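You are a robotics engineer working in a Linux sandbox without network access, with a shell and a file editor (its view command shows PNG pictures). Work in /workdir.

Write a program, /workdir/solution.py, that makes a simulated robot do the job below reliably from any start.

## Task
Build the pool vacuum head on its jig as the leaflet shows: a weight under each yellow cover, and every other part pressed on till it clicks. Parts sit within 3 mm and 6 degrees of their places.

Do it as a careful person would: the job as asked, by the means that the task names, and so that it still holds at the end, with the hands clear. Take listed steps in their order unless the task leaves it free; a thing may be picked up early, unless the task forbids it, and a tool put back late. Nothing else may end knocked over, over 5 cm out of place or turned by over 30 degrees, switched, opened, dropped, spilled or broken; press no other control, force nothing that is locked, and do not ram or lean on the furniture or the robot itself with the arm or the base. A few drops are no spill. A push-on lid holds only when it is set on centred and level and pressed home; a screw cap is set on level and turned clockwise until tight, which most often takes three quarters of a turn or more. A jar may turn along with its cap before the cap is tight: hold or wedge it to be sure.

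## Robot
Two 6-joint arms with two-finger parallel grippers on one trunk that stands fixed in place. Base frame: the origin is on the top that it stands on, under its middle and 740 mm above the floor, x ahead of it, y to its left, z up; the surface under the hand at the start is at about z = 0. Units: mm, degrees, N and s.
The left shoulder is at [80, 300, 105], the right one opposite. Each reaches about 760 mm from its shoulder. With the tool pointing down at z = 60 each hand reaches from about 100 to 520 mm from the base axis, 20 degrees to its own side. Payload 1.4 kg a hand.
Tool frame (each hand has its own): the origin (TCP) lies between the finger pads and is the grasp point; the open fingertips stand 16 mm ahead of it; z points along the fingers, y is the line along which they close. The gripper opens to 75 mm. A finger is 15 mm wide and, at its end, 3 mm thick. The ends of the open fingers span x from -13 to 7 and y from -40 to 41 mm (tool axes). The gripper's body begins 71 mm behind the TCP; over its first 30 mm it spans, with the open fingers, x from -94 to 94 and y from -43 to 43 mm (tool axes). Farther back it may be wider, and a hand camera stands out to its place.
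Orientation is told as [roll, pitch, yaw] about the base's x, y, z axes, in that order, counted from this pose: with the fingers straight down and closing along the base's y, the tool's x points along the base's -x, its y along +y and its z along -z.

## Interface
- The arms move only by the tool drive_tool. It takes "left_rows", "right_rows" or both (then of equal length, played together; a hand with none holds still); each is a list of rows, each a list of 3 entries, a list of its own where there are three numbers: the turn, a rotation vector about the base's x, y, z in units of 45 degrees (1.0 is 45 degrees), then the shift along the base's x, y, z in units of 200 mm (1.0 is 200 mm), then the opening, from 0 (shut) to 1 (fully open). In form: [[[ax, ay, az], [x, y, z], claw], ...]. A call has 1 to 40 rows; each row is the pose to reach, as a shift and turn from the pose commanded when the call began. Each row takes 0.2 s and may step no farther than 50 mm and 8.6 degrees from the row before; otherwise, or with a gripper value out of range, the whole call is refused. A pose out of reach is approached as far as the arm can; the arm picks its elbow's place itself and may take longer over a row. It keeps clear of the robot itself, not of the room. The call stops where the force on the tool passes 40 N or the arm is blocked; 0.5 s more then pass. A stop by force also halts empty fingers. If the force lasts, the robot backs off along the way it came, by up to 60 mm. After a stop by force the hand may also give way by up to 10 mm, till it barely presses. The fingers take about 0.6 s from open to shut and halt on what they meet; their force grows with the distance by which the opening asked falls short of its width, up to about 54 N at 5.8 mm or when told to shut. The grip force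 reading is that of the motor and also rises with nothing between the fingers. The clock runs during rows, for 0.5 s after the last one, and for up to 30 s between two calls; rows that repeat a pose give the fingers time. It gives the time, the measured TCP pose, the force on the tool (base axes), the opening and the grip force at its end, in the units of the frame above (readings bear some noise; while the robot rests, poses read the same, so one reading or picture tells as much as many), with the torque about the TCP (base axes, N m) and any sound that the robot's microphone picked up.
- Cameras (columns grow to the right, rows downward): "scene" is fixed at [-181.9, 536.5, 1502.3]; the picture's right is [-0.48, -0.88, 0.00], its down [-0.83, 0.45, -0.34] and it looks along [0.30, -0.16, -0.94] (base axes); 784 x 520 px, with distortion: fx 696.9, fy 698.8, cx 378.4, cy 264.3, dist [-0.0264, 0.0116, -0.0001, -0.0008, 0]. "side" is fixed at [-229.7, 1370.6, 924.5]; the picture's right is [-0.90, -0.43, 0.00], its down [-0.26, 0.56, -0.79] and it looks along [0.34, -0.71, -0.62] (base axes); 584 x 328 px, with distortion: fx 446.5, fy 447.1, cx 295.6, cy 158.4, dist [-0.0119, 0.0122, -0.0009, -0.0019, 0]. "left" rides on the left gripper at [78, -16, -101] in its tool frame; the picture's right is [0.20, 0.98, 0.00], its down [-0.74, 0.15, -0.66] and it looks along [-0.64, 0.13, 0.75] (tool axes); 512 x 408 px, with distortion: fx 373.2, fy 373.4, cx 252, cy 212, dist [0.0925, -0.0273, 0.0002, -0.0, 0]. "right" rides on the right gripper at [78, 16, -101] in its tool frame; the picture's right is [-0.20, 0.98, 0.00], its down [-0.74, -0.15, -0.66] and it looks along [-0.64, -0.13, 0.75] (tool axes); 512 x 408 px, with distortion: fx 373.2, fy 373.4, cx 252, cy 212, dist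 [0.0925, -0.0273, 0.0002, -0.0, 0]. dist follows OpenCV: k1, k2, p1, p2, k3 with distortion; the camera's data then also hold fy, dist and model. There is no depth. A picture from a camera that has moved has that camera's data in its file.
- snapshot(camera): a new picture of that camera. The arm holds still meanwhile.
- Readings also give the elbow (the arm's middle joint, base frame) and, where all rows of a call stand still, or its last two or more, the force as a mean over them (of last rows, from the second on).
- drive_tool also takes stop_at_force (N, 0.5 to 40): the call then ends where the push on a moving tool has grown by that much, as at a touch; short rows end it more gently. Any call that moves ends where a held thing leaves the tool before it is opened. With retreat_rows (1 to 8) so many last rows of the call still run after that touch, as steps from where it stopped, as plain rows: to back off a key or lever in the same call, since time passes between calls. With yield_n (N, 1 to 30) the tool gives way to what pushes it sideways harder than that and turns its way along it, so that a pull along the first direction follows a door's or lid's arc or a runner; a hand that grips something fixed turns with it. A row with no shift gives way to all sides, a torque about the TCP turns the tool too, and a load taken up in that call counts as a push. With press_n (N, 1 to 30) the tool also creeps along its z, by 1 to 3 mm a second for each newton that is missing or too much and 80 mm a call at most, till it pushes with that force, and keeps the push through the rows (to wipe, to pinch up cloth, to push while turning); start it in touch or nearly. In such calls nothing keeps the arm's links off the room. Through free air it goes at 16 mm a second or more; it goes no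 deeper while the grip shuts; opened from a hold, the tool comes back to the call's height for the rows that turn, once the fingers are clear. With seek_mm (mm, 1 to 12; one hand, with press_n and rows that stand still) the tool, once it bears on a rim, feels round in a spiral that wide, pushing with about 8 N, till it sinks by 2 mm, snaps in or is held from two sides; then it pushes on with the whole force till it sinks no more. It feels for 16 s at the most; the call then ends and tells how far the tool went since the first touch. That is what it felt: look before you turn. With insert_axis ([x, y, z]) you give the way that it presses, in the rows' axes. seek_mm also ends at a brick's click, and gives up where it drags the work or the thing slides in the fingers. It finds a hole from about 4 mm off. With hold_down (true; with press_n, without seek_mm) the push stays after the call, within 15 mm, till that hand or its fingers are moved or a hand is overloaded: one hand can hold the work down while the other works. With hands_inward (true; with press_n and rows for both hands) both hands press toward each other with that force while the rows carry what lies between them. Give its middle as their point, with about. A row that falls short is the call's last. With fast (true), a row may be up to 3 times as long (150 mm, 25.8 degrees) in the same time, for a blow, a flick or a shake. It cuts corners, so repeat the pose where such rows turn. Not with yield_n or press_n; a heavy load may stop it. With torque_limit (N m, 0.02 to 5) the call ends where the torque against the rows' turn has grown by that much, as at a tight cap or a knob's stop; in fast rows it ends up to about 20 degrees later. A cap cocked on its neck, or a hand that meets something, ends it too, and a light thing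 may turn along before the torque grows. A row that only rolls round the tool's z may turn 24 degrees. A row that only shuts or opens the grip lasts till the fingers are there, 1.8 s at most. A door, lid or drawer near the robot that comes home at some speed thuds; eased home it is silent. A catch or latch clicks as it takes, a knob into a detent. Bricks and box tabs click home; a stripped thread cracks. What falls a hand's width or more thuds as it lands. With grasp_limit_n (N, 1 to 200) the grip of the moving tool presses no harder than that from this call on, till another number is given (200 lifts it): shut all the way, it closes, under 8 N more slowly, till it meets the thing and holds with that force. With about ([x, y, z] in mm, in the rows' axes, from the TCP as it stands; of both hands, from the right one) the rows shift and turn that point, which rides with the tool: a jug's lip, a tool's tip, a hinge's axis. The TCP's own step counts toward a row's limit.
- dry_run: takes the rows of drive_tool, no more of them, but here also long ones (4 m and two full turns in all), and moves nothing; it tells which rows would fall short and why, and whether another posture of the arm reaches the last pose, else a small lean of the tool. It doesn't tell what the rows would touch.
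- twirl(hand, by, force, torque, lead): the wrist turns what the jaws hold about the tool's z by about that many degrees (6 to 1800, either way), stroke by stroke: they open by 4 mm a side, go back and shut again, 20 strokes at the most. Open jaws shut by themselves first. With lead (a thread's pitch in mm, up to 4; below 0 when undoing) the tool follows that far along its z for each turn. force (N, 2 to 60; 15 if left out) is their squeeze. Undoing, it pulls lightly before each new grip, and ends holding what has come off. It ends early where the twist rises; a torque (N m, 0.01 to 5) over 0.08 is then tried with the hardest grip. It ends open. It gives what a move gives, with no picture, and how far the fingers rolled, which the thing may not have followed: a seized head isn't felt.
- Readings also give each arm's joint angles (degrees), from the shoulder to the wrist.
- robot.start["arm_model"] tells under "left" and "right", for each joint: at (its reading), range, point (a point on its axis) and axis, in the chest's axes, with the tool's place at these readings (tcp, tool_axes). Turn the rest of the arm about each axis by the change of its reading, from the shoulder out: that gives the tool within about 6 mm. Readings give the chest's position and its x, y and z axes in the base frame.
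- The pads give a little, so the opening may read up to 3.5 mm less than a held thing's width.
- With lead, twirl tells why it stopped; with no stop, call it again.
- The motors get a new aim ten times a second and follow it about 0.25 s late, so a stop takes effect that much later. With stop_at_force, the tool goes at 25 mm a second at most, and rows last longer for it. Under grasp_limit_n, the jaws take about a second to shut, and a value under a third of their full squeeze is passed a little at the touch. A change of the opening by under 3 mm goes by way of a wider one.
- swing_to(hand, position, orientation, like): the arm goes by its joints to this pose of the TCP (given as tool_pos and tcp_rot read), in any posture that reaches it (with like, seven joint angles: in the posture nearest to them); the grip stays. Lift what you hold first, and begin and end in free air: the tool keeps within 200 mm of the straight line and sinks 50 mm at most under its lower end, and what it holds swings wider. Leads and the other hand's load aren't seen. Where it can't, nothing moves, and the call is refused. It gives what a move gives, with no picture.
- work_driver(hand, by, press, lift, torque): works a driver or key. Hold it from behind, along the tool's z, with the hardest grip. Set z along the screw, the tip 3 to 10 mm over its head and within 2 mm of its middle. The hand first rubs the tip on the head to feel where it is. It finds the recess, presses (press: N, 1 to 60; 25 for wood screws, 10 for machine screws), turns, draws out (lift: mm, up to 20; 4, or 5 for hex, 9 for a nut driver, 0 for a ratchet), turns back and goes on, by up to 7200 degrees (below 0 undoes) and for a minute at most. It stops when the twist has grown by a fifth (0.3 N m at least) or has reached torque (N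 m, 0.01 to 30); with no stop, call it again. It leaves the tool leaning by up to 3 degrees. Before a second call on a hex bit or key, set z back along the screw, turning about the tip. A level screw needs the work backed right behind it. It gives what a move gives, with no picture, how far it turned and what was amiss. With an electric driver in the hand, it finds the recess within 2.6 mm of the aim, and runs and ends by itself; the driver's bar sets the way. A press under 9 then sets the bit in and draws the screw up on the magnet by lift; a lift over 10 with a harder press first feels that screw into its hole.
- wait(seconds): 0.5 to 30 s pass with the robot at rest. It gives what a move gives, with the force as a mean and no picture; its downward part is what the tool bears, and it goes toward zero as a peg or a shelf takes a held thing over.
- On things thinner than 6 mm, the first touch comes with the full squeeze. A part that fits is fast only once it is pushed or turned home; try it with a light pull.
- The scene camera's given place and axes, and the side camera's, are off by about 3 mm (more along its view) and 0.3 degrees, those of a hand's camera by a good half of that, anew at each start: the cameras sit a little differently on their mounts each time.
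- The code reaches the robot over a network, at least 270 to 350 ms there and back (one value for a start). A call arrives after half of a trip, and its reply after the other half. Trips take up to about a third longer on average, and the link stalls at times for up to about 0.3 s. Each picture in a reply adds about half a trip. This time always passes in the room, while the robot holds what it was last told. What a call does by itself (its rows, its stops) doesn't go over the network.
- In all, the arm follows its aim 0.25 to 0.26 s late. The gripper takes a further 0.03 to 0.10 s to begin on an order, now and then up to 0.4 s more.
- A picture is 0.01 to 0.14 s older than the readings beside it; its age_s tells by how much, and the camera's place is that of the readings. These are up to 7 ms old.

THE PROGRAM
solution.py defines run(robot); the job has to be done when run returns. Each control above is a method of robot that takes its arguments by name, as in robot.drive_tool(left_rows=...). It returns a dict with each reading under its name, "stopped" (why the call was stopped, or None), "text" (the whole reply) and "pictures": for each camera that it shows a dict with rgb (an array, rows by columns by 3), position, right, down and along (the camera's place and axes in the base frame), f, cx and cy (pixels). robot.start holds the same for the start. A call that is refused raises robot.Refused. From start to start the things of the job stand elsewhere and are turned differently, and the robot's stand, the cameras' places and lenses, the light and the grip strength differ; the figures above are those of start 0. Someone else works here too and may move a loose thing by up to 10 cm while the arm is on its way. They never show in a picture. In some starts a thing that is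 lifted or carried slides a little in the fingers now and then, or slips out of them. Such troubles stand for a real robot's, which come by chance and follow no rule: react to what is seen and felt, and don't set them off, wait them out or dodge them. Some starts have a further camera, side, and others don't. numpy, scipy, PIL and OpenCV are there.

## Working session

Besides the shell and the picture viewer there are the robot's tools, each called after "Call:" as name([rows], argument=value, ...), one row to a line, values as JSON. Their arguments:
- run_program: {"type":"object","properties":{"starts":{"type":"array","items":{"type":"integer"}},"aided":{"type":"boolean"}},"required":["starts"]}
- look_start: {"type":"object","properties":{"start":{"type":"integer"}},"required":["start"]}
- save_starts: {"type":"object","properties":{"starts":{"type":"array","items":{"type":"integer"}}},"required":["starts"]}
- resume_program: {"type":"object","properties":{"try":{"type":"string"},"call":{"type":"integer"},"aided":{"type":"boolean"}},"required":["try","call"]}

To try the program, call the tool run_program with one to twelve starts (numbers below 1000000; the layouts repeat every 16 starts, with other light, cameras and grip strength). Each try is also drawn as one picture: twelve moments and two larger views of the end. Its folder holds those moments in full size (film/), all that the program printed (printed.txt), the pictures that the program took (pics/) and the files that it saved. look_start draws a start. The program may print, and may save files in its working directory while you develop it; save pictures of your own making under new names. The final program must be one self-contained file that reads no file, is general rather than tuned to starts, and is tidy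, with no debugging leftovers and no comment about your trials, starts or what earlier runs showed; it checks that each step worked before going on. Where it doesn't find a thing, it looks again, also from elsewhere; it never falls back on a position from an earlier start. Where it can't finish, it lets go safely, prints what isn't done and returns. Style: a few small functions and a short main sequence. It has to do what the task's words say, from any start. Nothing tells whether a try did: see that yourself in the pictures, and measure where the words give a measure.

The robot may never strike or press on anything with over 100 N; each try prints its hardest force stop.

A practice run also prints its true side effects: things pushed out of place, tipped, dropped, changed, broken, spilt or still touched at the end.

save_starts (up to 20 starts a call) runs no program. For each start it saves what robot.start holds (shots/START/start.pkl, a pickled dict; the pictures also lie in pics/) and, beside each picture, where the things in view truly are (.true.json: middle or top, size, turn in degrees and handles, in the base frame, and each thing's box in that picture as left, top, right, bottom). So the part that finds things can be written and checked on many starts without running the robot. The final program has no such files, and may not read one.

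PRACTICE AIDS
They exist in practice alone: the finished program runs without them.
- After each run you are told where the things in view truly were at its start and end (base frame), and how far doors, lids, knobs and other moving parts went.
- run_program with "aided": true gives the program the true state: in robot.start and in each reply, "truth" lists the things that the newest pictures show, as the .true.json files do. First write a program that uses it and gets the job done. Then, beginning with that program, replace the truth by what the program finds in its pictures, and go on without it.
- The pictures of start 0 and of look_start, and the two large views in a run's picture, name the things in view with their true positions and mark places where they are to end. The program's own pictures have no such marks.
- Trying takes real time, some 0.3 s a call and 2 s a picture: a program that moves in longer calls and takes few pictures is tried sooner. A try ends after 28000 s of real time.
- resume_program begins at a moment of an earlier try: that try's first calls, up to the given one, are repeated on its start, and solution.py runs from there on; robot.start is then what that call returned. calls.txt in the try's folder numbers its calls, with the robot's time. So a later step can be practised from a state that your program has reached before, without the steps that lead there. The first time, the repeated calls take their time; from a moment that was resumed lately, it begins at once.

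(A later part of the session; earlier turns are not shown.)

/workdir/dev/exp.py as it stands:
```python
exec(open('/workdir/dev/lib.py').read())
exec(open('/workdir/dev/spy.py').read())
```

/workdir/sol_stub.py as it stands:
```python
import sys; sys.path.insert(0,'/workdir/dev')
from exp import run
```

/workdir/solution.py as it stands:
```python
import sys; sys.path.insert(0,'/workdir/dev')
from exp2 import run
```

```bash
cd /workdir; for d in runs/033*; do echo $d; sed -n '/^dump/,$p' $d/out.txt | grep -v "inspected\|^plan\|^dump" | cut -c1-200; done
```

```text
runs/033_start3201
  #51 m_whe 0.70/5 [ 2.3 -0.   0.2] [-0.   0.8  0.4]
final wheel at [636. 648.  18.] like 0.91 cost 48 w 38 skew [0. 0. 8.] q [-34.  62.  45.  24.  74. -25.] stop (array opening 66.0 grip [-0. -0. 15.]
miss [-0.22 -0.47  0.13] ['-0.1'] lead [0. 0. 0.] tool [624.7 646.2  27.1]
   shot 55 shut gap 36.8 wheel in tool [-2.3  0.5 14.6] world [636.  649.3  18.1] axle [-1.    0.01  0.1 ] 0.83 tool [623.5 646.3  25.4]
  #60 m_whe 0.89/4 [-1.8  0.5 -0.6] [-1.3 -0.1  0.9]
  #64 m_whe 0.67/5 [0.2 2.1 1.2] [-0.2 -0.3 -0.1]
final wheel at [634. 651.  18.] like 0.91 cost 48 w 38 skew [0. 0. 8.] q [-34.  63.  44.  24.  73. -24.] stop (array opening 66.0 grip [-0. -0. 15.]
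miss [ 0.05 -0.09  1.03] ['2.1', '-1.4', '-0.7', '-2.7', '-1.0'] lead [-0.08  0.78  1.28] tool [622.8 648.5  26.7]
   shot 74 shut gap 36.7 wheel in tool [ 0.5  0.4 16.1] world [634.9 651.8  18.1] axle [-1.   -0.02  0.1 ] 0.84 tool [622.9 648.6  28.4]
  #79 m_whe 0.89/4 [-0.7 -0.6 -0.7] [1.6 0.2 0.8]
  #83 m_whe 0.72/5 [1.3 0.4 0.2] [-0.2  0.3  0.2]
final wheel at [635. 650.  18.] like 0.91 cost 46 w 38 skew [-0.  0.  8.] q [-34.  62.  45.  23.  75. -24.] stop (ar opening 66.0 grip [-0. -0. 15.]
miss [-0.34 -0.01 -0.28] ['2.9', '0.3'] lead [ 0.2   0.52 -1.63] tool [624.  647.8  27.6]
   shot 88 shut gap 36.6 wheel in tool [-1.8  0.5 15.1] world [635.5 651.9  17.8] axle [-1.   -0.03  0.09] 0.85 tool [623.  648.4  25.8]
  #93 m_whe 0.90/4 [-1.1  0.9 -1.4] [0.2 0.4 1. ]
  #97 m_whe 0.77/5 [1.3 0.7 1.5] [-0.1 -0.  -0.3]
final wheel at [635. 652.  18.] like 0.91 cost 46 w 38 skew [-0.  0.  0.] q [-34.  63.  43.  25.  72. -32.] stop (ar opening 62.0 grip [-0. -0. 15.]
miss [-0.09 -1.04 -1.47] ['1.2', '0.5', '0.8', '-2.3', '1.5'] lead [0.11 0.32 0.62] tool [623.7 650.9  28.8]
   shot 107 shut gap 36.3 wheel in tool [-0.1  0.5 15.4] world [635.  653.4  18. ] axle [-1.   -0.02  0.09] 0.82 tool [623.1 650.6  27.5]
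  #112 m_whe 0.89/4 [-0.5  0.4 -1.8] [ 0.1  0.1 -0.1]
real 12:09:36 12:14:36
runs/033_start3217
  #55 m_whe 0.64/5 [ 1.4  0.5 -0.4] [-0.   0.8  0.3]
final wheel at [645. 644.  17.] like 0.94 cost 49 w 38 skew [0. 0. 8.] q [-33.  66.  39.  27.  74. -25.] stop (array opening 66.0 grip [-0. -0. 15.]
miss [-0.23 -0.1  -0.71] ['0.7'] lead [ 0.03 -0.25 -1.2 ] tool [634.  642.3  27.2]
   shot 59 shut gap 37.1 wheel in tool [-0.7 -0.  15.3] world [646.  645.1  17. ] axle [-0.99  0.02  0.11] 0.80 tool [633.8 642.6  26.1]
  #64 m_whe 0.86/4 [-1.1  2.2 -1.1] [0.3 0.4 1.3]
  #67 m_whe 0.66/5 [ 1.6 -1.7  0.5] [0.  0.5 0.1]
final wheel at [646. 645.  16.] like 0.94 cost 51 w 38 skew [0. 0. 8.] q [-33.  67.  36.  29.  75. -25.] stop (array opening 66.0 grip [-0. -0. 15.]
miss [-0.47 -0.07  0.02] ['-0.6', '-0.0'] lead [-0.35  0.05  0.09] tool [635.1 642.5  26. ]
   shot 75 shut gap 37.2 wheel in tool [-1.1 -0.  14.2] world [645.5 645.3  17.1] axle [-0.99  0.02  0.1 ] 0.81 tool [634.2 642.8  25.3]
  #80 m_whe 0.86/4 [-1.7  2.5 -0.9] [ 0.2 -0.3  0.3]
  #83 m_whe 0.63/5 [ 1.3 -2.3  1.1] [-0.1  0.  -0.4]
final wheel at [645. 645.  17.] like 0.94 cost 52 w 38 skew [0. 0. 8.] q [-33.  66.  37.  28.  75. -25.] stop (array opening 66.0 grip [-0. -0. 15.]
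miss [ 0.09 -0.34  0.09] ['3.5', '-0.1'] lead [ 0.62 -0.28 -0.13] tool [634.  643.   26.1]
   shot 90 shut gap 36.8 wheel in tool [ 0.2 -0.  14.7] world [645.7 646.2  16.8] axle [-0.99  0.01  0.11] 0.79 tool [634.8 643.5  26.3]
  #95 m_whe 0.85/4 [-0.8  1.8 -1. ] [ 0.1 -0.2  1.3]
  #99 m_whe 0.64/5 [ 0.9 -1.8  1. ] [ 0.   0.1 -0. ]
final wheel at [645. 645.  17.] like 0.94 cost 51 w 38 skew [-0.  0.  8.] q [-33.  66.  38.  27.  77. -24.] stop (ar opening 66.0 grip [-0. -0. 15.]
miss [-0.55  0.14 -0.47] ['0.5'] lead [ 0.7  -0.26 -0.49] tool [634.7 642.2  26.6]
   shot 103 shut gap 36.9 wheel in tool [ 0.3 -0.  14.9] world [645.7 646.4  17. ] axle [-0.99 -0.01  0.1 ] 0.79 tool [634.8 643.3  26.7]
  #108 m_whe 0.87/4 [-1.   3.2 -1.1] [ 0.2 -0.   0.5]
real 12:09:38 12:14:42
runs/033_start3233
  #53 m_whe 0.66/5 [ 1.8 -1.2  0.7] [-0.1  0.4 -0.3]
final wheel at [639. 649.  18.] like 0.93 cost 47 w 38 skew [0. 0. 8.] q [-34.  64.  41.  26.  73. -25.] stop (array opening 66.0 grip [-0. -0. 15.]
miss [-0.13  0.38  0.85] ['-0.8'] lead [ 0.17 -0.05 -1.81] tool [627.5 646.7  26.5]
   shot 57 shut gap 37.0 wheel in tool [-0.3  0.5 15.6] world [639.4 650.5  17.8] axle [-1.    0.02  0.09] 0.84 tool [627.3 647.4  27.2]
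  #62 m_whe 0.89/4 [-0.9  2.1 -1.8] [0.2 0.4 0.7]
  #66 m_whe 0.68/5 [ 1.4 -0.9  1.3] [-0.1  0.1 -0.5]
final wheel at [639. 650.  17.] like 0.93 cost 51 w 38 skew [0. 0. 8.] q [-34.  65.  39.  27.  74. -25.] stop (array opening 66.0 grip [-0. -0. 15.]
miss [-0.24 -0.01  0.53] ['1.3', '-0.5', '-1.3', '-0.5'] lead [ 0.66 -0.25  0.63] tool [628.2 648.2  26.5]
   shot 73 shut gap 36.7 wheel in tool [ 0.4  0.5 15.4] world [639.1 651.5  17.9] axle [-0.99 -0.    0.11] 0.85 tool [627.8 648.3  27.8]
  #78 m_whe 0.87/4 [-2.4  2.3 -1.9] [ 0.2 -0.1  1.3]
  #83 m_whe 0.66/5 [ 1.5 -1.3  2. ] [-0.1  0.1 -0.3]
final wheel at [638. 651.  18.] like 0.93 cost 50 w 38 skew [-0.  0.  8.] q [-34.  65.  39.  27.  75. -24.] stop (ar opening 66.0 grip [-0. -0. 15.]
miss [0.41 0.31 0.09] ['-0.2', '0.4', '-1.6', '-0.1'] lead [0.39 0.44 0.88] tool [626.7 648.7  27.1]
   shot 90 shut gap 37.0 wheel in tool [ 1.1  0.4 16.3] world [638.4 652.8  17.9] axle [-1.   -0.01  0.1 ] 0.82 tool [626.9 649.2  29. ]
  #95 m_whe 0.88/4 [-1.3  1.7 -1.8] [ 0.3 -0.2  0.8]
  #99 m_whe 0.68/5 [ 1.3 -0.8  1.6] [-0.   0.1 -0.1]
final wheel at [638. 652.  17.] like 0.93 cost 49 w 38 skew [-0.  0.  8.] q [-34.  65.  40.  26.  75. -24.] stop (ar opening 66.0 grip [-0. -0. 15.]
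miss [-0.41 -0.06 -0.31] ['3.6', '-0.5', '-1.2', '-1.0', '0.3'] lead [0.45 0.28 1.62] tool [627.5 649.8  27.3]
   shot 110 shut gap 36.9 wheel in tool [ 0.7  0.5 15.9] world [638.7 653.5  18.4] axle [-1.   -0.02  0.1 ] 0.82 tool [627.3 649.9  28.9]
  #115 m_whe 0.90/4 [-1.4  1.5 -1.7] [ 0.2 -0.1  0.4]
real 12:09:40 12:14:56
runs/033_start3249
  #57 m_whe 0.64/5 [ 1.   0.8 -0.6] [-0.   1.   0.3]
final wheel at [640. 647.  16.] like 0.76 cost 53 w 38 skew [ -1. -19.   8.] q [-33.  67.  36.  29.  76. -22.] stop  opening 72.30776406404415 grip [ 0. -0. 11.]
miss [-0.13  0.5   0.31] ['1.8', '-1.8', '-0.3'] lead [ 0.67  0.6  -0.37] tool [629.9 642.8  22.7]
   shot 63 shut gap 37.4 wheel in tool [-2.5  0.3 13.1] world [641.2 647.4  16.6] axle [-0.99  0.01  0.1 ] 0.84 tool [629.9 644.4  23.2]
  #68 m_whe 0.85/4 [-0.2  1.6 -1.2] [0.2 0.1 0.8]
  #72 m_whe 0.64/5 [ 1.  -1.3  1. ] [-0.1  0.2 -0.3]
final wheel at [641. 647.  16.] like 0.76 cost 52 w 38 skew [0. 0. 8.] q [-33.  65.  40.  27.  75. -25.] stop (array opening 66.0 grip [-0. -0. 15.]
miss [ 0.51 -0.09 -0.65] ['0.6'] lead [ 0.3   1.15 -0.3 ] tool [628.9 644.9  26.4]
   shot 77 shut gap 36.8 wheel in tool [-1.2  0.3 14.9] world [641.7 648.   16.8] axle [-1.    0.01  0.1 ] 0.81 tool [629.7 645.   25.3]
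  #82 m_whe 0.88/4 [-1.   3.  -1.2] [ 0.3 -0.2  0.9]
  #89 m_whe 0.64/5 [ 1.3 -2.   1.6] [-0.1  0.2 -0.4]
final wheel at [641. 648.  17.] like 0.76 cost 53 w 38 skew [0. 0. 8.] q [-33.  65.  40.  26.  76. -25.] stop (array opening 66.0 grip [-0. -0. 15.]
miss [-1.78 -0.66 -0.01] ['2.6', '1.1', '0.4', '-0.2', '0.0'] lead [ 0.33  1.1  -0.44] tool [631.5 646.3  26.1]
   shot 98 shut gap 36.9 wheel in tool [ 2.   0.3 14.5] world [640.8 651.   16.4] axle [-0.99 -0.02  0.1 ] 0.82 tool [631.2 647.8  27.1]
  #103 m_whe 0.90/4 [-2.4  3.2  0.3] [-0.7 -1.   1.4]
  #106 m_whe 0.66/5 [ 2.1 -1.1 -0.6] [0.  0.8 0.1]
final wheel at [641. 650.  16.] like 0.76 cost 49 w 38 skew [-0.  0.  8.] q [-33.  65.  40.  26.  76. -23.] stop (ar opening 66.0 grip [-0. -0. 15.]
miss [ 0.18 -0.13 -1.59] ['0.8', '1.0', '-3.2', '2.1', '1.6'] lead [ 0.22 -0.15 -0.38] tool [629.3 647.6  27.3]
   shot 115 shut gap 37.0 wheel in tool [-0.4  0.4 15.5] world [641.  651.2  17.4] axle [-0.99 -0.03  0.1 ] 0.81 tool [629.2 647.7  26.9]
  #120 m_whe 0.89/4 [-1.5  2.7 -1.5] [0.1 0.1 0.6]
real 12:09:57 12:14:56
runs/033_start3265
  #52 m_whe 0.77/5 [ 1.   2.5 -0.6] [-0.2  0.7 -0.2]
final wheel at [635. 649.  16.] like 0.88 cost 52 w 38 skew [ -0. -10.   8.] q [-33.  64.  41.  26.  78. -25.] stop  opening 68.40312423743285 grip [ 0. -0. 11.]
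miss [-0.73 -0.46 -1.24] ['0.9', '-0.4', '-0.5', '-0.7', '1.2'] lead [ 3.22  1.76 -0.28] tool [627.4 646.8  24.4]
   shot 63 shut gap 37.3 wheel in tool [-0.9  0.3 11.8] world [635.9 649.8  16.3] axle [-0.99  0.01  0.1 ] 0.76 tool [626.7 646.9  23.1]
  #68 m_whe 0.84/4 [-0.8  1.3 -1.4] [0.3 0.6 1.2]
  #71 m_whe 0.76/5 [ 0.9 -0.6  1.3] [-0.1 -0.3 -0.2]
final wheel at [635. 650.  16.] like 0.88 cost 55 w 38 skew [ -0. -19.   8.] q [-33.  64.  43.  24.  79. -23.] stop  opening 64.30776406404415 grip [ 0. -0. 11.]
miss [ 0.29  0.48 -0.37] ['0.4'] lead [0. 0. 0.] tool [626.8 646.5  23.4]
   shot 75 shut gap 37.0 wheel in tool [-0.1  0.3 11.8] world [635.5 650.9  16.4] axle [-1.    0.01  0.1 ] 0.80 tool [626.8 647.7  23.8]
  #80 m_whe 0.83/4 [-0.7  0.5 -1.2] [0.3 0.4 0.3]
  #85 m_whe 0.75/5 [0.2 1.1 1. ] [-0.1 -0.2 -0.3]
final wheel at [635. 651.  16.] like 0.88 cost 55 w 38 skew [ -0. -19.   8.] q [-33.  64.  42.  25.  79. -23.] stop  opening 64.30776406404415 grip [ 0. -0. 11.]
miss [-0.25 -0.02 -0.5 ] ['1.3', '0.5'] lead [ 1.45  0.81 -0.24] tool [626.9 648.5  23.3]
   shot 90 shut gap 37.3 wheel in tool [-1.2  0.4 10.3] world [635.4 651.4  17.1] axle [-1.   0.   0.1] 0.79 tool [627.2 648.5  22.7]
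  #95 m_whe 0.86/4 [-0.4 -0.6 -0.9] [0.2 0.2 0.2]
  #100 m_whe 0.78/5 [ 0.9 -1.1  1.2] [-0.  -0.4 -0.2]
final wheel at [635. 649.  16.] like 0.88 cost 50 w 38 skew [0. 0. 8.] q [-33.  61.  48.  21.  77. -27.] stop (array opening 66.0 grip [-0. -0. 15.]
miss [ 0.08  0.16 -0.31] ['2.6', '0.3'] lead [-0.39  0.27 -1.28] tool [623.7 646.5  25.7]
   shot 107 shut gap 37.0 wheel in tool [-1.4  0.3 15.3] world [635.9 650.4  16.6] axle [-0.99 -0.    0.1 ] 0.79 tool [623.5 646.9  25. ]
  look x2 moved 1.2 0.3
  #113 m_whe 0.88/4 [-2.3  1.4  0.6] [-0.3 -0.7  0.9]
real 12:10:00 12:14:55
runs/033_start3281
  #50 m_whe 0.69/5 [1.6 0.3 0.4] [-0.1  0.9  0.2]
final wheel at [637. 644.  17.] like 0.91 cost 49 w 38 skew [0. 0. 8.] q [-33.  63.  44.  25.  74. -25.] stop (array opening 66.0 grip [-0. -0. 15.]
miss [ 0.13  0.29 -0.24] ['1.4', '0.2'] lead [ 0.79 -0.42 -1.01] tool [625.1 641.2  26.8]
   shot 55 shut gap 37.1 wheel in tool [-1.3  0.1 14.8] world [637.3 644.9  17.5] axle [-0.99  0.    0.13] 0.85 tool [625.3 642.2  25.8]
  #60 m_whe 0.82/4 [-2.8 -0.3  0.3] [-1.1 -1.6  1.4]
  #64 m_whe 0.66/5 [ 2.6  0.7 -0.1] [-0.2  1.  -0.2]
final wheel at [636. 644.  17.] like 0.91 cost 46 w 38 skew [  0. -10.   8.] q [-32.  63.  42.  25.  79. -23.] stop  opening 68.40312423743285 grip [ 0. -0. 11.]
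miss [-0.35 -0.46 -0.19] ['0.6', '-0.3', '0.4', '-2.0', '0.2'] lead [-0.75  0.55  0.01] tool [628.6 641.8  24.6]
  look x2 moved 1.5 0.2
   shot 74 shut gap 36.9 wheel in tool [ 1.4  0.1 12.5] world [636.9 645.   17.3] axle [-0.99  0.    0.1 ] 0.82 tool [628.8 641.9  26.4]
  #79 m_whe 0.83/4 [-2.9  1.  -1.7] [-0.1 -0.   0.1]
  #86 m_whe 0.67/5 [1.9 0.8 1.9] [-0.   0.3  0.2]
final wheel at [635. 646.  18.] like 0.91 cost 48 w 38 skew [0. 0. 8.] q [-34.  63.  44.  25.  74. -23.] stop (array opening 66.0 grip [-0. -0. 15.]
miss [-1.13 -1.38  0.21] ['1.7', '1.4', '-0.5', '-0.5', '-0.2'] lead [ 0.31  0.67 -0.33] tool [625.2 645.   26.8]
   shot 94 shut gap 37.1 wheel in tool [-0.9  0.1 14.2] world [636.4 647.8  17.8] axle [-1.   -0.01  0.1 ] 0.81 tool [625.1 645.2  26.1]
  #99 m_whe 0.89/4 [-0.9  1.6 -1.8] [0.2 0.2 0.5]
  #103 m_whe 0.68/5 [ 1.5 -1.3  1.4] [ 0.   0.1 -0. ]
final wheel at [636. 646.  17.] like 0.91 cost 49 w 38 skew [-0.  0.  8.] q [-33.  61.  47.  22.  78. -25.] stop (ar opening 66.0 grip [-0. -0. 15.]
miss [ 0.26  0.16 -0.99] ['3.0', '1.0'] lead [ 0.07 -0.17 -1.26] tool [624.5 643.1  27.5]
   shot 112 shut gap 36.9 wheel in tool [-1.1  0.  14.4] world [635.7 647.   17.7] axle [-0.99 -0.02  0.1 ] 0.80 tool [624.3 643.8  26. ]
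  #117 m_whe 0.88/4 [-1.5  2.5 -1.7] [ 0.3 -0.   0.4]
real 12:09:38 12:14:56
```

```bash
cd /workdir; nproc; free -g; df -h /workdir | tail -1; cp sol_stub.py solution.py
```

```text
2
               total        used        free      shared  buff/cache   available
Mem:               3           0           3           0           0           3
Swap:              0           0           0
/dev/vda        252G  2.1G   80G   3% /
```

Call:
run_program(starts=[3201,3217,160,164,167,168,169,171,172,174])

```text
start 3201: the program ran to its end; ended at 2787 s after 824 calls; force stops 0; side effects: none; picture: runs/034_start3201/film.png
truly, at the start (base frame, mm): steel weight middle [345.0, 104.0, 7.0], turned -78.0 degrees; steel weight middle [444.0, 87.0, 7.0], turned 134.0 degrees; steel weight middle [593.0, -37.0, 7.0], turned -98.0 degrees; steel weight middle [207.0, 47.0, 7.0], turned 53.0 degrees; vacuum wheel middle [625.0, 711.0, 18.0], turned 72.0 degrees; vacuum wheel middle [360.0, 683.0, 27.0], turned 105.0 degrees; vacuum wheel middle [490.0, 818.0, 18.0], turned -71.0 degrees; vacuum wheel middle [372.0, 584.0, 18.0], turned 158.0 degrees; vacuum wheel middle [213.0, 610.0, 18.0], turned -125.0 degrees; vacuum wheel middle [641.0, 647.0, 18.0], turned -1.0 degrees; vacuum wheel middle [391.0, 826.0, 18.0], turned 148.0 degrees; vacuum wheel middle [478.0, 477.0, 18.0], turned -104.0 degrees; weight cover middle [364.0, -46.0, 9.0], turned -28.0 degrees; weight cover middle [470.0, 190.0, 9.0], turned -93.0 degrees; weight cover middle [469.0, 317.0, 9.0], turned 167.0 degrees; weight cover middle [451.0, -43.0, 9.0], turned -91.0 degrees
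truly, at the end (base frame, mm): steel weight middle [314.0, 276.0, 32.0], turned -91.0 degrees; steel weight middle [314.0, 424.0, 32.0], turned -90.0 degrees; steel weight middle [314.0, 486.0, 32.0], turned -90.0 degrees; steel weight middle [314.0, 213.0, 32.0], turned 90.0 degrees; vacuum wheel middle [682.0, 656.0, 14.0], turned -62.0 degrees; vacuum wheel middle [373.0, 495.0, 34.0], turned 90.0 degrees; vacuum wheel middle [257.0, 300.0, 34.0], turned -91.0 degrees; vacuum wheel middle [373.0, 300.0, 34.0], turned 90.0 degrees; vacuum wheel middle [373.0, 205.0, 34.0], turned 90.0 degrees; vacuum wheel middle [257.0, 400.0, 34.0], turned -90.0 degrees; vacuum wheel middle [257.0, 205.0, 34.0], turned 90.0 degrees; vacuum wheel middle [373.0, 400.0, 34.0], turned -90.0 degrees; weight cover middle [315.0, 424.0, 34.0], turned -90.0 degrees; weight cover middle [315.0, 276.0, 34.0], turned -90.0 degrees; weight cover middle [315.0, 214.0, 34.0], turned -90.0 degrees; weight cover middle [315.0, 486.0, 34.0], turned -90.0 degrees
2787s Not fitted: 1 x wheel, 1 x hose cuff, 1 x handle.

start 3217: the program ran to its end; ended at 2791 s after 812 calls; force stops 0; side effects: none; picture: runs/034_start3217/film.png
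truly, at the start (base frame, mm): steel weight middle [345.0, 104.0, 7.0], turned -78.0 degrees; steel weight middle [444.0, 87.0, 7.0], turned 134.0 degrees; steel weight middle [593.0, -37.0, 7.0], turned -98.0 degrees; steel weight middle [207.0, 47.0, 7.0], turned 53.0 degrees; vacuum wheel middle [625.0, 711.0, 18.0], turned 72.0 degrees; vacuum wheel middle [360.0, 683.0, 27.0], turned 105.0 degrees; vacuum wheel middle [490.0, 818.0, 18.0], turned -71.0 degrees; vacuum wheel middle [372.0, 584.0, 18.0], turned 158.0 degrees; vacuum wheel middle [213.0, 610.0, 18.0], turned -125.0 degrees; vacuum wheel middle [641.0, 647.0, 18.0], turned -1.0 degrees; vacuum wheel middle [391.0, 826.0, 18.0], turned 148.0 degrees; vacuum wheel middle [478.0, 477.0, 18.0], turned -104.0 degrees; weight cover middle [364.0, -46.0, 9.0], turned -28.0 degrees; weight cover middle [470.0, 190.0, 9.0], turned -93.0 degrees; weight cover middle [469.0, 317.0, 9.0], turned 167.0 degrees; weight cover middle [451.0, -43.0, 9.0], turned -91.0 degrees
truly, at the end (base frame, mm): steel weight middle [314.0, 277.0, 32.0], turned -90.0 degrees; steel weight middle [314.0, 424.0, 32.0], turned -90.0 degrees; steel weight middle [315.0, 487.0, 32.0], turned -90.0 degrees; steel weight middle [314.0, 214.0, 32.0], turned 90.0 degrees; vacuum wheel middle [632.0, 741.0, 14.0], turned -93.0 degrees; vacuum wheel middle [373.0, 495.0, 34.0], turned 90.0 degrees; vacuum wheel middle [257.0, 300.0, 34.0], turned -90.0 degrees; vacuum wheel middle [373.0, 300.0, 34.0], turned 90.0 degrees; vacuum wheel middle [373.0, 205.0, 34.0], turned 90.0 degrees; vacuum wheel middle [257.0, 400.0, 34.0], turned -90.0 degrees; vacuum wheel middle [257.0, 205.0, 34.0], turned 90.0 degrees; vacuum wheel middle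 [373.0, 400.0, 34.0], turned -90.0 degrees; weight cover middle [315.0, 276.0, 34.0], turned -90.0 degrees; weight cover middle [315.0, 424.0, 34.0], turned -90.0 degrees; weight cover middle [315.0, 214.0, 34.0], turned 90.0 degrees; weight cover middle [315.0, 486.0, 34.0], turned -90.0 degrees
2790s Not fitted: 1 x wheel, 1 x hose cuff, 1 x handle.

start 160: the program ran to its end; ended at 1416 s after 846 calls; force stops 0; side effects: none; picture: runs/034_start160/film.png
truly, at the start (base frame, mm): steel weight middle [122.0, -33.0, 7.0], turned 170.0 degrees; steel weight middle [115.0, 117.0, 7.0], turned 19.0 degrees; steel weight middle [427.0, 374.0, 7.0], turned 18.0 degrees; steel weight middle [306.0, 102.0, 7.0], turned -47.0 degrees; vacuum wheel middle [539.0, 642.0, 18.0], turned -67.0 degrees; vacuum wheel middle [241.0, 810.0, 18.0], turned -53.0 degrees; vacuum wheel middle [103.0, 664.0, 18.0], turned -173.0 degrees; vacuum wheel middle [265.0, 674.0, 27.0], turned -44.0 degrees; vacuum wheel middle [383.0, 773.0, 14.0], turned 55.0 degrees; vacuum wheel middle [282.0, 795.0, 14.0], turned -85.0 degrees; vacuum wheel middle [254.0, 577.0, 18.0], turned -129.0 degrees; vacuum wheel middle [169.0, 713.0, 18.0], turned -120.0 degrees; weight cover middle [423.0, 219.0, 9.0], turned 14.0 degrees; weight cover middle [369.0, -34.0, 9.0], turned 77.0 degrees; weight cover middle [407.0, 90.0, 9.0], turned 133.0 degrees; weight cover middle [510.0, -51.0, 9.0], turned -112.0 degrees
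truly, at the end (base frame, mm): steel weight middle [264.0, 485.0, 32.0], turned -90.0 degrees; steel weight middle [264.0, 214.0, 32.0], turned 90.0 degrees; steel weight middle [264.0, 424.0, 32.0], turned 90.0 degrees; steel weight middle [265.0, 276.0, 32.0], turned -90.0 degrees; vacuum wheel middle [207.0, 495.0, 34.0], turned -90.0 degrees; vacuum wheel middle [207.0, 400.0, 34.0], turned -90.0 degrees; vacuum wheel middle [323.0, 400.0, 34.0], turned 90.0 degrees; vacuum wheel middle [207.0, 205.0, 34.0], turned -90.0 degrees; vacuum wheel middle [323.0, 300.0, 34.0], turned 90.0 degrees; vacuum wheel middle [323.0, 205.0, 34.0], turned 90.0 degrees; vacuum wheel middle [323.0, 495.0, 34.0], turned 90.0 degrees; vacuum wheel middle [207.0, 300.0, 34.0], turned 90.0 degrees; weight cover middle [265.0, 214.0, 34.0], turned 90.0 degrees; weight cover middle [265.0, 424.0, 34.0], turned 90.0 degrees; weight cover middle [265.0, 276.0, 34.0], turned 90.0 degrees; weight cover middle [265.0, 486.0, 34.0], turned -90.0 degrees
1416s The vacuum head is built.

start 164: the program ran to its end; ended at 1232 s after 758 calls; force stops 0; side effects: none; picture: runs/034_start164/film.png
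truly, at the start (base frame, mm): steel weight middle [99.0, -56.0, 7.0], turned -39.0 degrees; steel weight middle [121.0, 158.0, 7.0], turned 0.0 degrees; steel weight middle [286.0, 47.0, 7.0], turned 62.0 degrees; steel weight middle [37.0, 138.0, 7.0], turned -126.0 degrees; vacuum wheel middle [369.0, 572.0, 18.0], turned 33.0 degrees; vacuum wheel middle [366.0, 810.0, 18.0], turned -16.0 degrees; vacuum wheel middle [504.0, 572.0, 18.0], turned -86.0 degrees; vacuum wheel middle [61.0, 523.0, 18.0], turned -89.0 degrees; vacuum wheel middle [502.0, 736.0, 18.0], turned -28.0 degrees; vacuum wheel middle [309.0, 617.0, 27.0], turned -91.0 degrees; vacuum wheel middle [257.0, 697.0, 27.0], turned -16.0 degrees; vacuum wheel middle [514.0, 657.0, 18.0], turned 95.0 degrees; weight cover middle [426.0, 316.0, 9.0], turned -60.0 degrees; weight cover middle [417.0, 145.0, 9.0], turned -107.0 degrees; weight cover middle [556.0, 30.0, 9.0], turned 42.0 degrees; weight cover middle [398.0, -115.0, 9.0], turned 27.0 degrees
truly, at the end (base frame, mm): steel weight middle [266.0, 487.0, 32.0], turned 90.0 degrees; steel weight middle [265.0, 424.0, 32.0], turned 90.0 degrees; steel weight middle [264.0, 276.0, 32.0], turned -90.0 degrees; vacuum wheel middle [323.0, 495.0, 34.0], turned 90.0 degrees; vacuum wheel middle [207.0, 300.0, 34.0], turned -90.0 degrees; vacuum wheel middle [207.0, 205.0, 34.0], turned -90.0 degrees; vacuum wheel middle [323.0, 205.0, 34.0], turned -90.0 degrees; vacuum wheel middle [207.0, 495.0, 34.0], turned -90.0 degrees; vacuum wheel middle [323.0, 400.0, 34.0], turned -90.0 degrees; vacuum wheel middle [323.0, 300.0, 34.0], turned -90.0 degrees; vacuum wheel middle [207.0, 400.0, 34.0], turned 90.0 degrees; weight cover middle [265.0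, 276.0, 34.0], turned -90.0 degrees; weight cover middle [265.0, 214.0, 34.0], turned -90.0 degrees; weight cover middle [265.0, 486.0, 34.0], turned 90.0 degrees; weight cover middle [265.0, 424.0, 34.0], turned 90.0 degrees; hose cuff middle [251.0, 350.0, 60.0], turned -67.0 degrees
1232s The vacuum head is built.

start 167: the program ran to its end; ended at 1744 s after 507 calls; force stops 0; side effects: none; picture: runs/034_start167/film.png
truly, at the start (base frame, mm): steel weight middle [232.0, 14.0, 7.0], turned -14.0 degrees; steel weight middle [356.0, -106.0, 7.0], turned -150.0 degrees; steel weight middle [342.0, 85.0, 7.0], turned -130.0 degrees; steel weight middle [447.0, 20.0, 7.0], turned -164.0 degrees; vacuum wheel middle [222.0, 782.0, 14.0], turned 40.0 degrees; vacuum wheel middle [421.0, 456.0, 18.0], turned 69.0 degrees; vacuum wheel middle [279.0, 829.0, 18.0], turned -124.0 degrees; vacuum wheel middle [99.0, 663.0, 18.0], turned 11.0 degrees; vacuum wheel middle [306.0, 581.0, 18.0], turned 3.0 degrees; vacuum wheel middle [82.0, 541.0, 18.0], turned -15.0 degrees; vacuum wheel middle [565.0, 621.0, 18.0], turned 85.0 degrees; vacuum wheel middle [153.0, 645.0, 18.0], turned -76.0 degrees; weight cover middle [420.0, 270.0, 9.0], turned -88.0 degrees; weight cover middle [420.0, 190.0, 9.0], turned -93.0 degrees; weight cover middle [467.0, -75.0, 9.0], turned 149.0 degrees; weight cover middle [79.0, 125.0, 9.0], turned 40.0 degrees
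truly, at the end (base frame, mm): steel weight middle [264.0, 276.0, 32.0], turned 90.0 degrees; steel weight middle [266.0, 485.0, 32.0], turned 90.0 degrees; steel weight middle [264.0, 424.0, 32.0], turned -90.0 degrees; vacuum wheel middle [417.0, 115.0, 18.0], turned 0.0 degrees; vacuum wheel middle [421.0, 456.0, 18.0], turned 69.0 degrees; vacuum wheel middle [279.0, 829.0, 18.0], turned -124.0 degrees; vacuum wheel middle [99.0, 663.0, 18.0], turned 11.0 degrees; vacuum wheel middle [306.0, 581.0, 18.0], turned 3.0 degrees; vacuum wheel middle [82.0, 541.0, 18.0], turned -15.0 degrees; vacuum wheel middle [565.0, 621.0, 18.0], turned 85.0 degrees; vacuum wheel middle [153.0, 645.0, 18.0], turned -76.0 degrees; weight cover middle [265.0, 276.0, 34.0], turned -90.0 degrees; weight cover middle [265.0, 424.0, 34.0], turned -90.0 degrees; weight cover middle [467.0, -75.0, 21.0], turned 149.0 degrees; weight cover middle [265.0, 214.0, 34.0], turned 90.0 degrees; hose cuff middle [404.0, 348.0, 34.0], turned 156.0 degrees
1744s Not fitted: 1 x cover, 8 x wheel, 1 x hose cuff, 1 x handle.

start 168: the program ran to its end; ended at 1494 s after 887 calls; force stops 0; side effects: none; picture: runs/034_start168/film.png
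truly, at the start (base frame, mm): steel weight middle [378.0, -99.0, 7.0], turned 47.0 degrees; steel weight middle [129.0, -35.0, 7.0], turned -172.0 degrees; steel weight middle [188.0, 34.0, 7.0], turned 92.0 degrees; steel weight middle [470.0, -97.0, 7.0], turned 13.0 degrees; vacuum wheel middle [325.0, 800.0, 18.0], turned 140.0 degrees; vacuum wheel middle [585.0, 598.0, 18.0], turned 42.0 degrees; vacuum wheel middle [425.0, 805.0, 18.0], turned 119.0 degrees; vacuum wheel middle [214.0, 812.0, 18.0], turned -72.0 degrees; vacuum wheel middle [167.0, 730.0, 18.0], turned -142.0 degrees; vacuum wheel middle [252.0, 668.0, 27.0], turned 0.0 degrees; vacuum wheel middle [45.0, 614.0, 18.0], turned 66.0 degrees; vacuum wheel middle [522.0, 704.0, 18.0], turned -165.0 degrees; weight cover middle [422.0, 296.0, 9.0], turned 94.0 degrees; weight cover middle [410.0, 110.0, 9.0], turned -112.0 degrees; weight cover middle [446.0, 24.0, 9.0], turned 180.0 degrees; weight cover middle [288.0, -52.0, 9.0], turned -24.0 degrees
truly, at the end (base frame, mm): steel weight middle [264.0, 425.0, 32.0], turned 90.0 degrees; steel weight middle [265.0, 215.0, 32.0], turned -90.0 degrees; steel weight middle [265.0, 487.0, 32.0], turned 90.0 degrees; vacuum wheel middle [323.0, 496.0, 34.0], turned 91.0 degrees; vacuum wheel middle [207.0, 496.0, 34.0], turned 90.0 degrees; vacuum wheel middle [207.0, 301.0, 34.0], turned 90.0 degrees; vacuum wheel middle [207.0, 206.0, 34.0], turned -90.0 degrees; vacuum wheel middle [323.0, 401.0, 34.0], turned 90.0 degrees; vacuum wheel middle [323.0, 301.0, 34.0], turned -90.0 degrees; vacuum wheel middle [323.0, 206.0, 34.0], turned -90.0 degrees; vacuum wheel middle [207.0, 401.0, 34.0], turned -90.0 degrees; weight cover middle [265.0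, 215.0, 34.0], turned 90.0 degrees; weight cover middle [265.0, 277.0, 34.0], turned -90.0 degrees; weight cover middle [265.0, 487.0, 34.0], turned -90.0 degrees; weight cover middle [265.0, 425.0, 34.0], turned 90.0 degrees; hose cuff middle [251.0, 351.0, 60.0], turned 143.0 degrees
1494s The vacuum head is built.

start 169: the program ran to its end; ended at 1802 s after 1047 calls; force stops 0; side effects: none; picture: runs/034_start169/film.png
truly, at the start (base frame, mm): steel weight middle [360.0, 2.0, 7.0], turned -20.0 degrees; steel weight middle [124.0, 92.0, 7.0], turned -29.0 degrees; steel weight middle [356.0, 103.0, 7.0], turned 164.0 degrees; steel weight middle [187.0, 1.0, 7.0], turned 143.0 degrees; vacuum wheel middle [178.0, 687.0, 18.0], turned 51.0 degrees; vacuum wheel middle [509.0, 777.0, 18.0], turned 108.0 degrees; vacuum wheel middle [343.0, 666.0, 27.0], turned -40.0 degrees; vacuum wheel middle [182.0, 612.0, 18.0], turned -70.0 degrees; vacuum wheel middle [288.0, 841.0, 18.0], turned 37.0 degrees; vacuum wheel middle [502.0, 630.0, 18.0], turned 12.0 degrees; vacuum wheel middle [273.0, 766.0, 18.0], turned -123.0 degrees; vacuum wheel middle [322.0, 587.0, 14.0], turned -63.0 degrees; weight cover middle [426.0, 241.0, 9.0], turned 31.0 degrees; weight cover middle [224.0, 85.0, 9.0], turned 89.0 degrees; weight cover middle [431.0, 124.0, 9.0], turned -87.0 degrees; weight cover middle [581.0, 31.0, 9.0], turned -158.0 degrees
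truly, at the end (base frame, mm): steel weight middle [264.0, 424.0, 32.0], turned 90.0 degrees; steel weight middle [265.0, 486.0, 32.0], turned 90.0 degrees; steel weight middle [264.0, 275.0, 32.0], turned -90.0 degrees; steel weight middle [264.0, 213.0, 32.0], turned -90.0 degrees; vacuum wheel middle [323.0, 495.0, 34.0], turned -90.0 degrees; vacuum wheel middle [207.0, 495.0, 34.0], turned 90.0 degrees; vacuum wheel middle [323.0, 400.0, 34.0], turned -90.0 degrees; vacuum wheel middle [323.0, 205.0, 34.0], turned -89.0 degrees; vacuum wheel middle [207.0, 300.0, 34.0], turned -90.0 degrees; vacuum wheel middle [207.0, 400.0, 34.0], turned -90.0 degrees; vacuum wheel middle [207.0, 205.0, 34.0], turned -90.0 degrees; vacuum wheel middle [323.0, 300.0, 34.0], turned -90.0 degrees; weight cover middle [265.0, 276.0, 34.0], turned 90.0 degrees; weight cover middle [265.0, 214.0, 34.0], turned 90.0 degrees; weight cover middle [265.0, 424.0, 34.0], turned -90.0 degrees; weight cover middle [265.0, 486.0, 34.0], turned -90.0 degrees
1801s The vacuum head is built.

start 171: the program ran to its end; ended at 1525 s after 913 calls; force stops 0; side effects: none; picture: runs/034_start171/film.png
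truly, at the start (base frame, mm): steel weight middle [198.0, -49.0, 7.0], turned 100.0 degrees; steel weight middle [284.0, -19.0, 7.0], turned 83.0 degrees; steel weight middle [584.0, 44.0, 7.0], turned 105.0 degrees; steel weight middle [117.0, 188.0, 7.0], turned 147.0 degrees; vacuum wheel middle [124.0, 742.0, 18.0], turned 144.0 degrees; vacuum wheel middle [260.0, 841.0, 18.0], turned -130.0 degrees; vacuum wheel middle [185.0, 578.0, 14.0], turned 0.0 degrees; vacuum wheel middle [38.0, 511.0, 18.0], turned -163.0 degrees; vacuum wheel middle [236.0, 693.0, 27.0], turned 42.0 degrees; vacuum wheel middle [348.0, 572.0, 18.0], turned -154.0 degrees; vacuum wheel middle [589.0, 606.0, 18.0], turned 78.0 degrees; vacuum wheel middle [396.0, 785.0, 18.0], turned -88.0 degrees; weight cover middle [431.0, 290.0, 9.0], turned -16.0 degrees; weight cover middle [429.0, 208.0, 9.0], turned -94.0 degrees; weight cover middle [268.0, 91.0, 9.0], turned -70.0 degrees; weight cover middle [411.0, 50.0, 9.0], turned 88.0 degrees
truly, at the end (base frame, mm): steel weight middle [265.0, 214.0, 32.0], turned 90.0 degrees; steel weight middle [265.0, 276.0, 32.0], turned 90.0 degrees; steel weight middle [265.0, 486.0, 32.0], turned 90.0 degrees; vacuum wheel middle [323.0, 400.0, 34.0], turned 90.0 degrees; vacuum wheel middle [207.0, 495.0, 34.0], turned -90.0 degrees; vacuum wheel middle [323.0, 300.0, 34.0], turned -90.0 degrees; vacuum wheel middle [323.0, 205.0, 34.0], turned 90.0 degrees; vacuum wheel middle [207.0, 205.0, 34.0], turned 90.0 degrees; vacuum wheel middle [323.0, 495.0, 34.0], turned 90.0 degrees; vacuum wheel middle [207.0, 300.0, 34.0], turned 90.0 degrees; vacuum wheel middle [207.0, 400.0, 34.0], turned -90.0 degrees; weight cover middle [265.0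, 276.0, 34.0], turned 90.0 degrees; weight cover middle [265.0, 424.0, 34.0], turned -90.0 degrees; weight cover middle [265.0, 214.0, 34.0], turned -90.0 degrees; weight cover middle [265.0, 486.0, 34.0], turned 90.0 degrees; hose cuff middle [251.0, 350.0, 60.0], turned 5.0 degrees
1525s The vacuum head is built.

start 172: the program ran to its end; ended at 1299 s after 828 calls; force stops 0; side effects: none; picture: runs/034_start172/film.png
truly, at the start (base frame, mm): steel weight middle [133.0, 48.0, 7.0], turned -36.0 degrees; steel weight middle [277.0, 41.0, 7.0], turned 133.0 degrees; steel weight middle [404.0, 89.0, 7.0], turned -171.0 degrees; steel weight middle [273.0, 113.0, 7.0], turned 58.0 degrees; vacuum wheel middle [550.0, 719.0, 18.0], turned 36.0 degrees; vacuum wheel middle [145.0, 606.0, 18.0], turned -27.0 degrees; vacuum wheel middle [524.0, 649.0, 18.0], turned 79.0 degrees; vacuum wheel middle [439.0, 358.0, 18.0], turned -169.0 degrees; vacuum wheel middle [476.0, 823.0, 18.0], turned 134.0 degrees; vacuum wheel middle [228.0, 717.0, 27.0], turned -68.0 degrees; vacuum wheel middle [347.0, 575.0, 18.0], turned 142.0 degrees; vacuum wheel middle [274.0, 592.0, 18.0], turned 132.0 degrees; weight cover middle [487.0, -47.0, 9.0], turned -164.0 degrees; weight cover middle [423.0, 195.0, 9.0], turned -91.0 degrees; weight cover middle [246.0, -50.0, 9.0], turned 83.0 degrees; weight cover middle [408.0, -11.0, 9.0], turned -171.0 degrees
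truly, at the end (base frame, mm): steel weight middle [266.0, 487.0, 32.0], turned 90.0 degrees; steel weight middle [265.0, 425.0, 32.0], turned -90.0 degrees; steel weight middle [265.0, 276.0, 32.0], turned -90.0 degrees; steel weight middle [265.0, 214.0, 32.0], turned 90.0 degrees; vacuum wheel middle [207.0, 496.0, 34.0], turned 90.0 degrees; vacuum wheel middle [323.0, 206.0, 34.0], turned -90.0 degrees; vacuum wheel middle [207.0, 301.0, 34.0], turned 90.0 degrees; vacuum wheel middle [323.0, 496.0, 34.0], turned -90.0 degrees; vacuum wheel middle [207.0, 401.0, 34.0], turned 90.0 degrees; vacuum wheel middle [207.0, 206.0, 34.0], turned -90.0 degrees; vacuum wheel middle [323.0, 401.0, 34.0], turned 90.0 degrees; vacuum wheel middle [323.0, 301.0, 34.0], turned 90.0 degrees; weight cover middle [265.0, 487.0, 34.0], turned -90.0 degrees; weight cover middle [265.0, 425.0, 34.0], turned -90.0 degrees; weight cover middle [265.0, 215.0, 34.0], turned 91.0 degrees; weight cover middle [265.0, 277.0, 34.0], turned -90.0 degrees
1298s The vacuum head is built.

start 174: the program ran to its end; ended at 1182 s after 733 calls; force stops 0; side effects: none; picture: runs/034_start174/film.png
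truly, at the start (base frame, mm): steel weight middle [116.0, 18.0, 7.0], turned -24.0 degrees; steel weight middle [76.0, 132.0, 7.0], turned 79.0 degrees; steel weight middle [455.0, 26.0, 7.0], turned 107.0 degrees; steel weight middle [341.0, 30.0, 7.0], turned 76.0 degrees; vacuum wheel middle [274.0, 584.0, 18.0], turned -108.0 degrees; vacuum wheel middle [169.0, 714.0, 18.0], turned -75.0 degrees; vacuum wheel middle [286.0, 836.0, 18.0], turned -174.0 degrees; vacuum wheel middle [106.0, 562.0, 18.0], turned -129.0 degrees; vacuum wheel middle [441.0, 475.0, 18.0], turned 172.0 degrees; vacuum wheel middle [175.0, 610.0, 18.0], turned -42.0 degrees; vacuum wheel middle [271.0, 721.0, 27.0], turned -107.0 degrees; vacuum wheel middle [504.0, 611.0, 18.0], turned 136.0 degrees; weight cover middle [401.0, 97.0, 9.0], turned -71.0 degrees; weight cover middle [428.0, 377.0, 9.0], turned -77.0 degrees; weight cover middle [209.0, 26.0, 9.0], turned 0.0 degrees; weight cover middle [586.0, -32.0, 9.0], turned 162.0 degrees
truly, at the end (base frame, mm): steel weight middle [265.0, 485.0, 32.0], turned 90.0 degrees; steel weight middle [265.0, 213.0, 32.0], turned 90.0 degrees; steel weight middle [265.0, 424.0, 32.0], turned 90.0 degrees; vacuum wheel middle [323.0, 400.0, 34.0], turned -90.0 degrees; vacuum wheel middle [207.0, 205.0, 34.0], turned -90.0 degrees; vacuum wheel middle [207.0, 400.0, 34.0], turned 91.0 degrees; vacuum wheel middle [323.0, 300.0, 34.0], turned 90.0 degrees; vacuum wheel middle [323.0, 495.0, 34.0], turned 91.0 degrees; vacuum wheel middle [323.0, 205.0, 34.0], turned -89.0 degrees; vacuum wheel middle [207.0, 495.0, 34.0], turned 90.0 degrees; vacuum wheel middle [207.0, 300.0, 34.0], turned 90.0 degrees; weight cover middle [265.0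, 276.0, 34.0], turned -90.0 degrees; weight cover middle [265.0, 424.0, 34.0], turned -90.0 degrees; weight cover middle [265.0, 214.0, 34.0], turned 90.0 degrees; weight cover middle [265.0, 486.0, 34.0], turned -90.0 degrees; hose cuff middle [251.0, 350.0, 60.0], turned -112.0 degrees
1182s The vacuum head is built.
```

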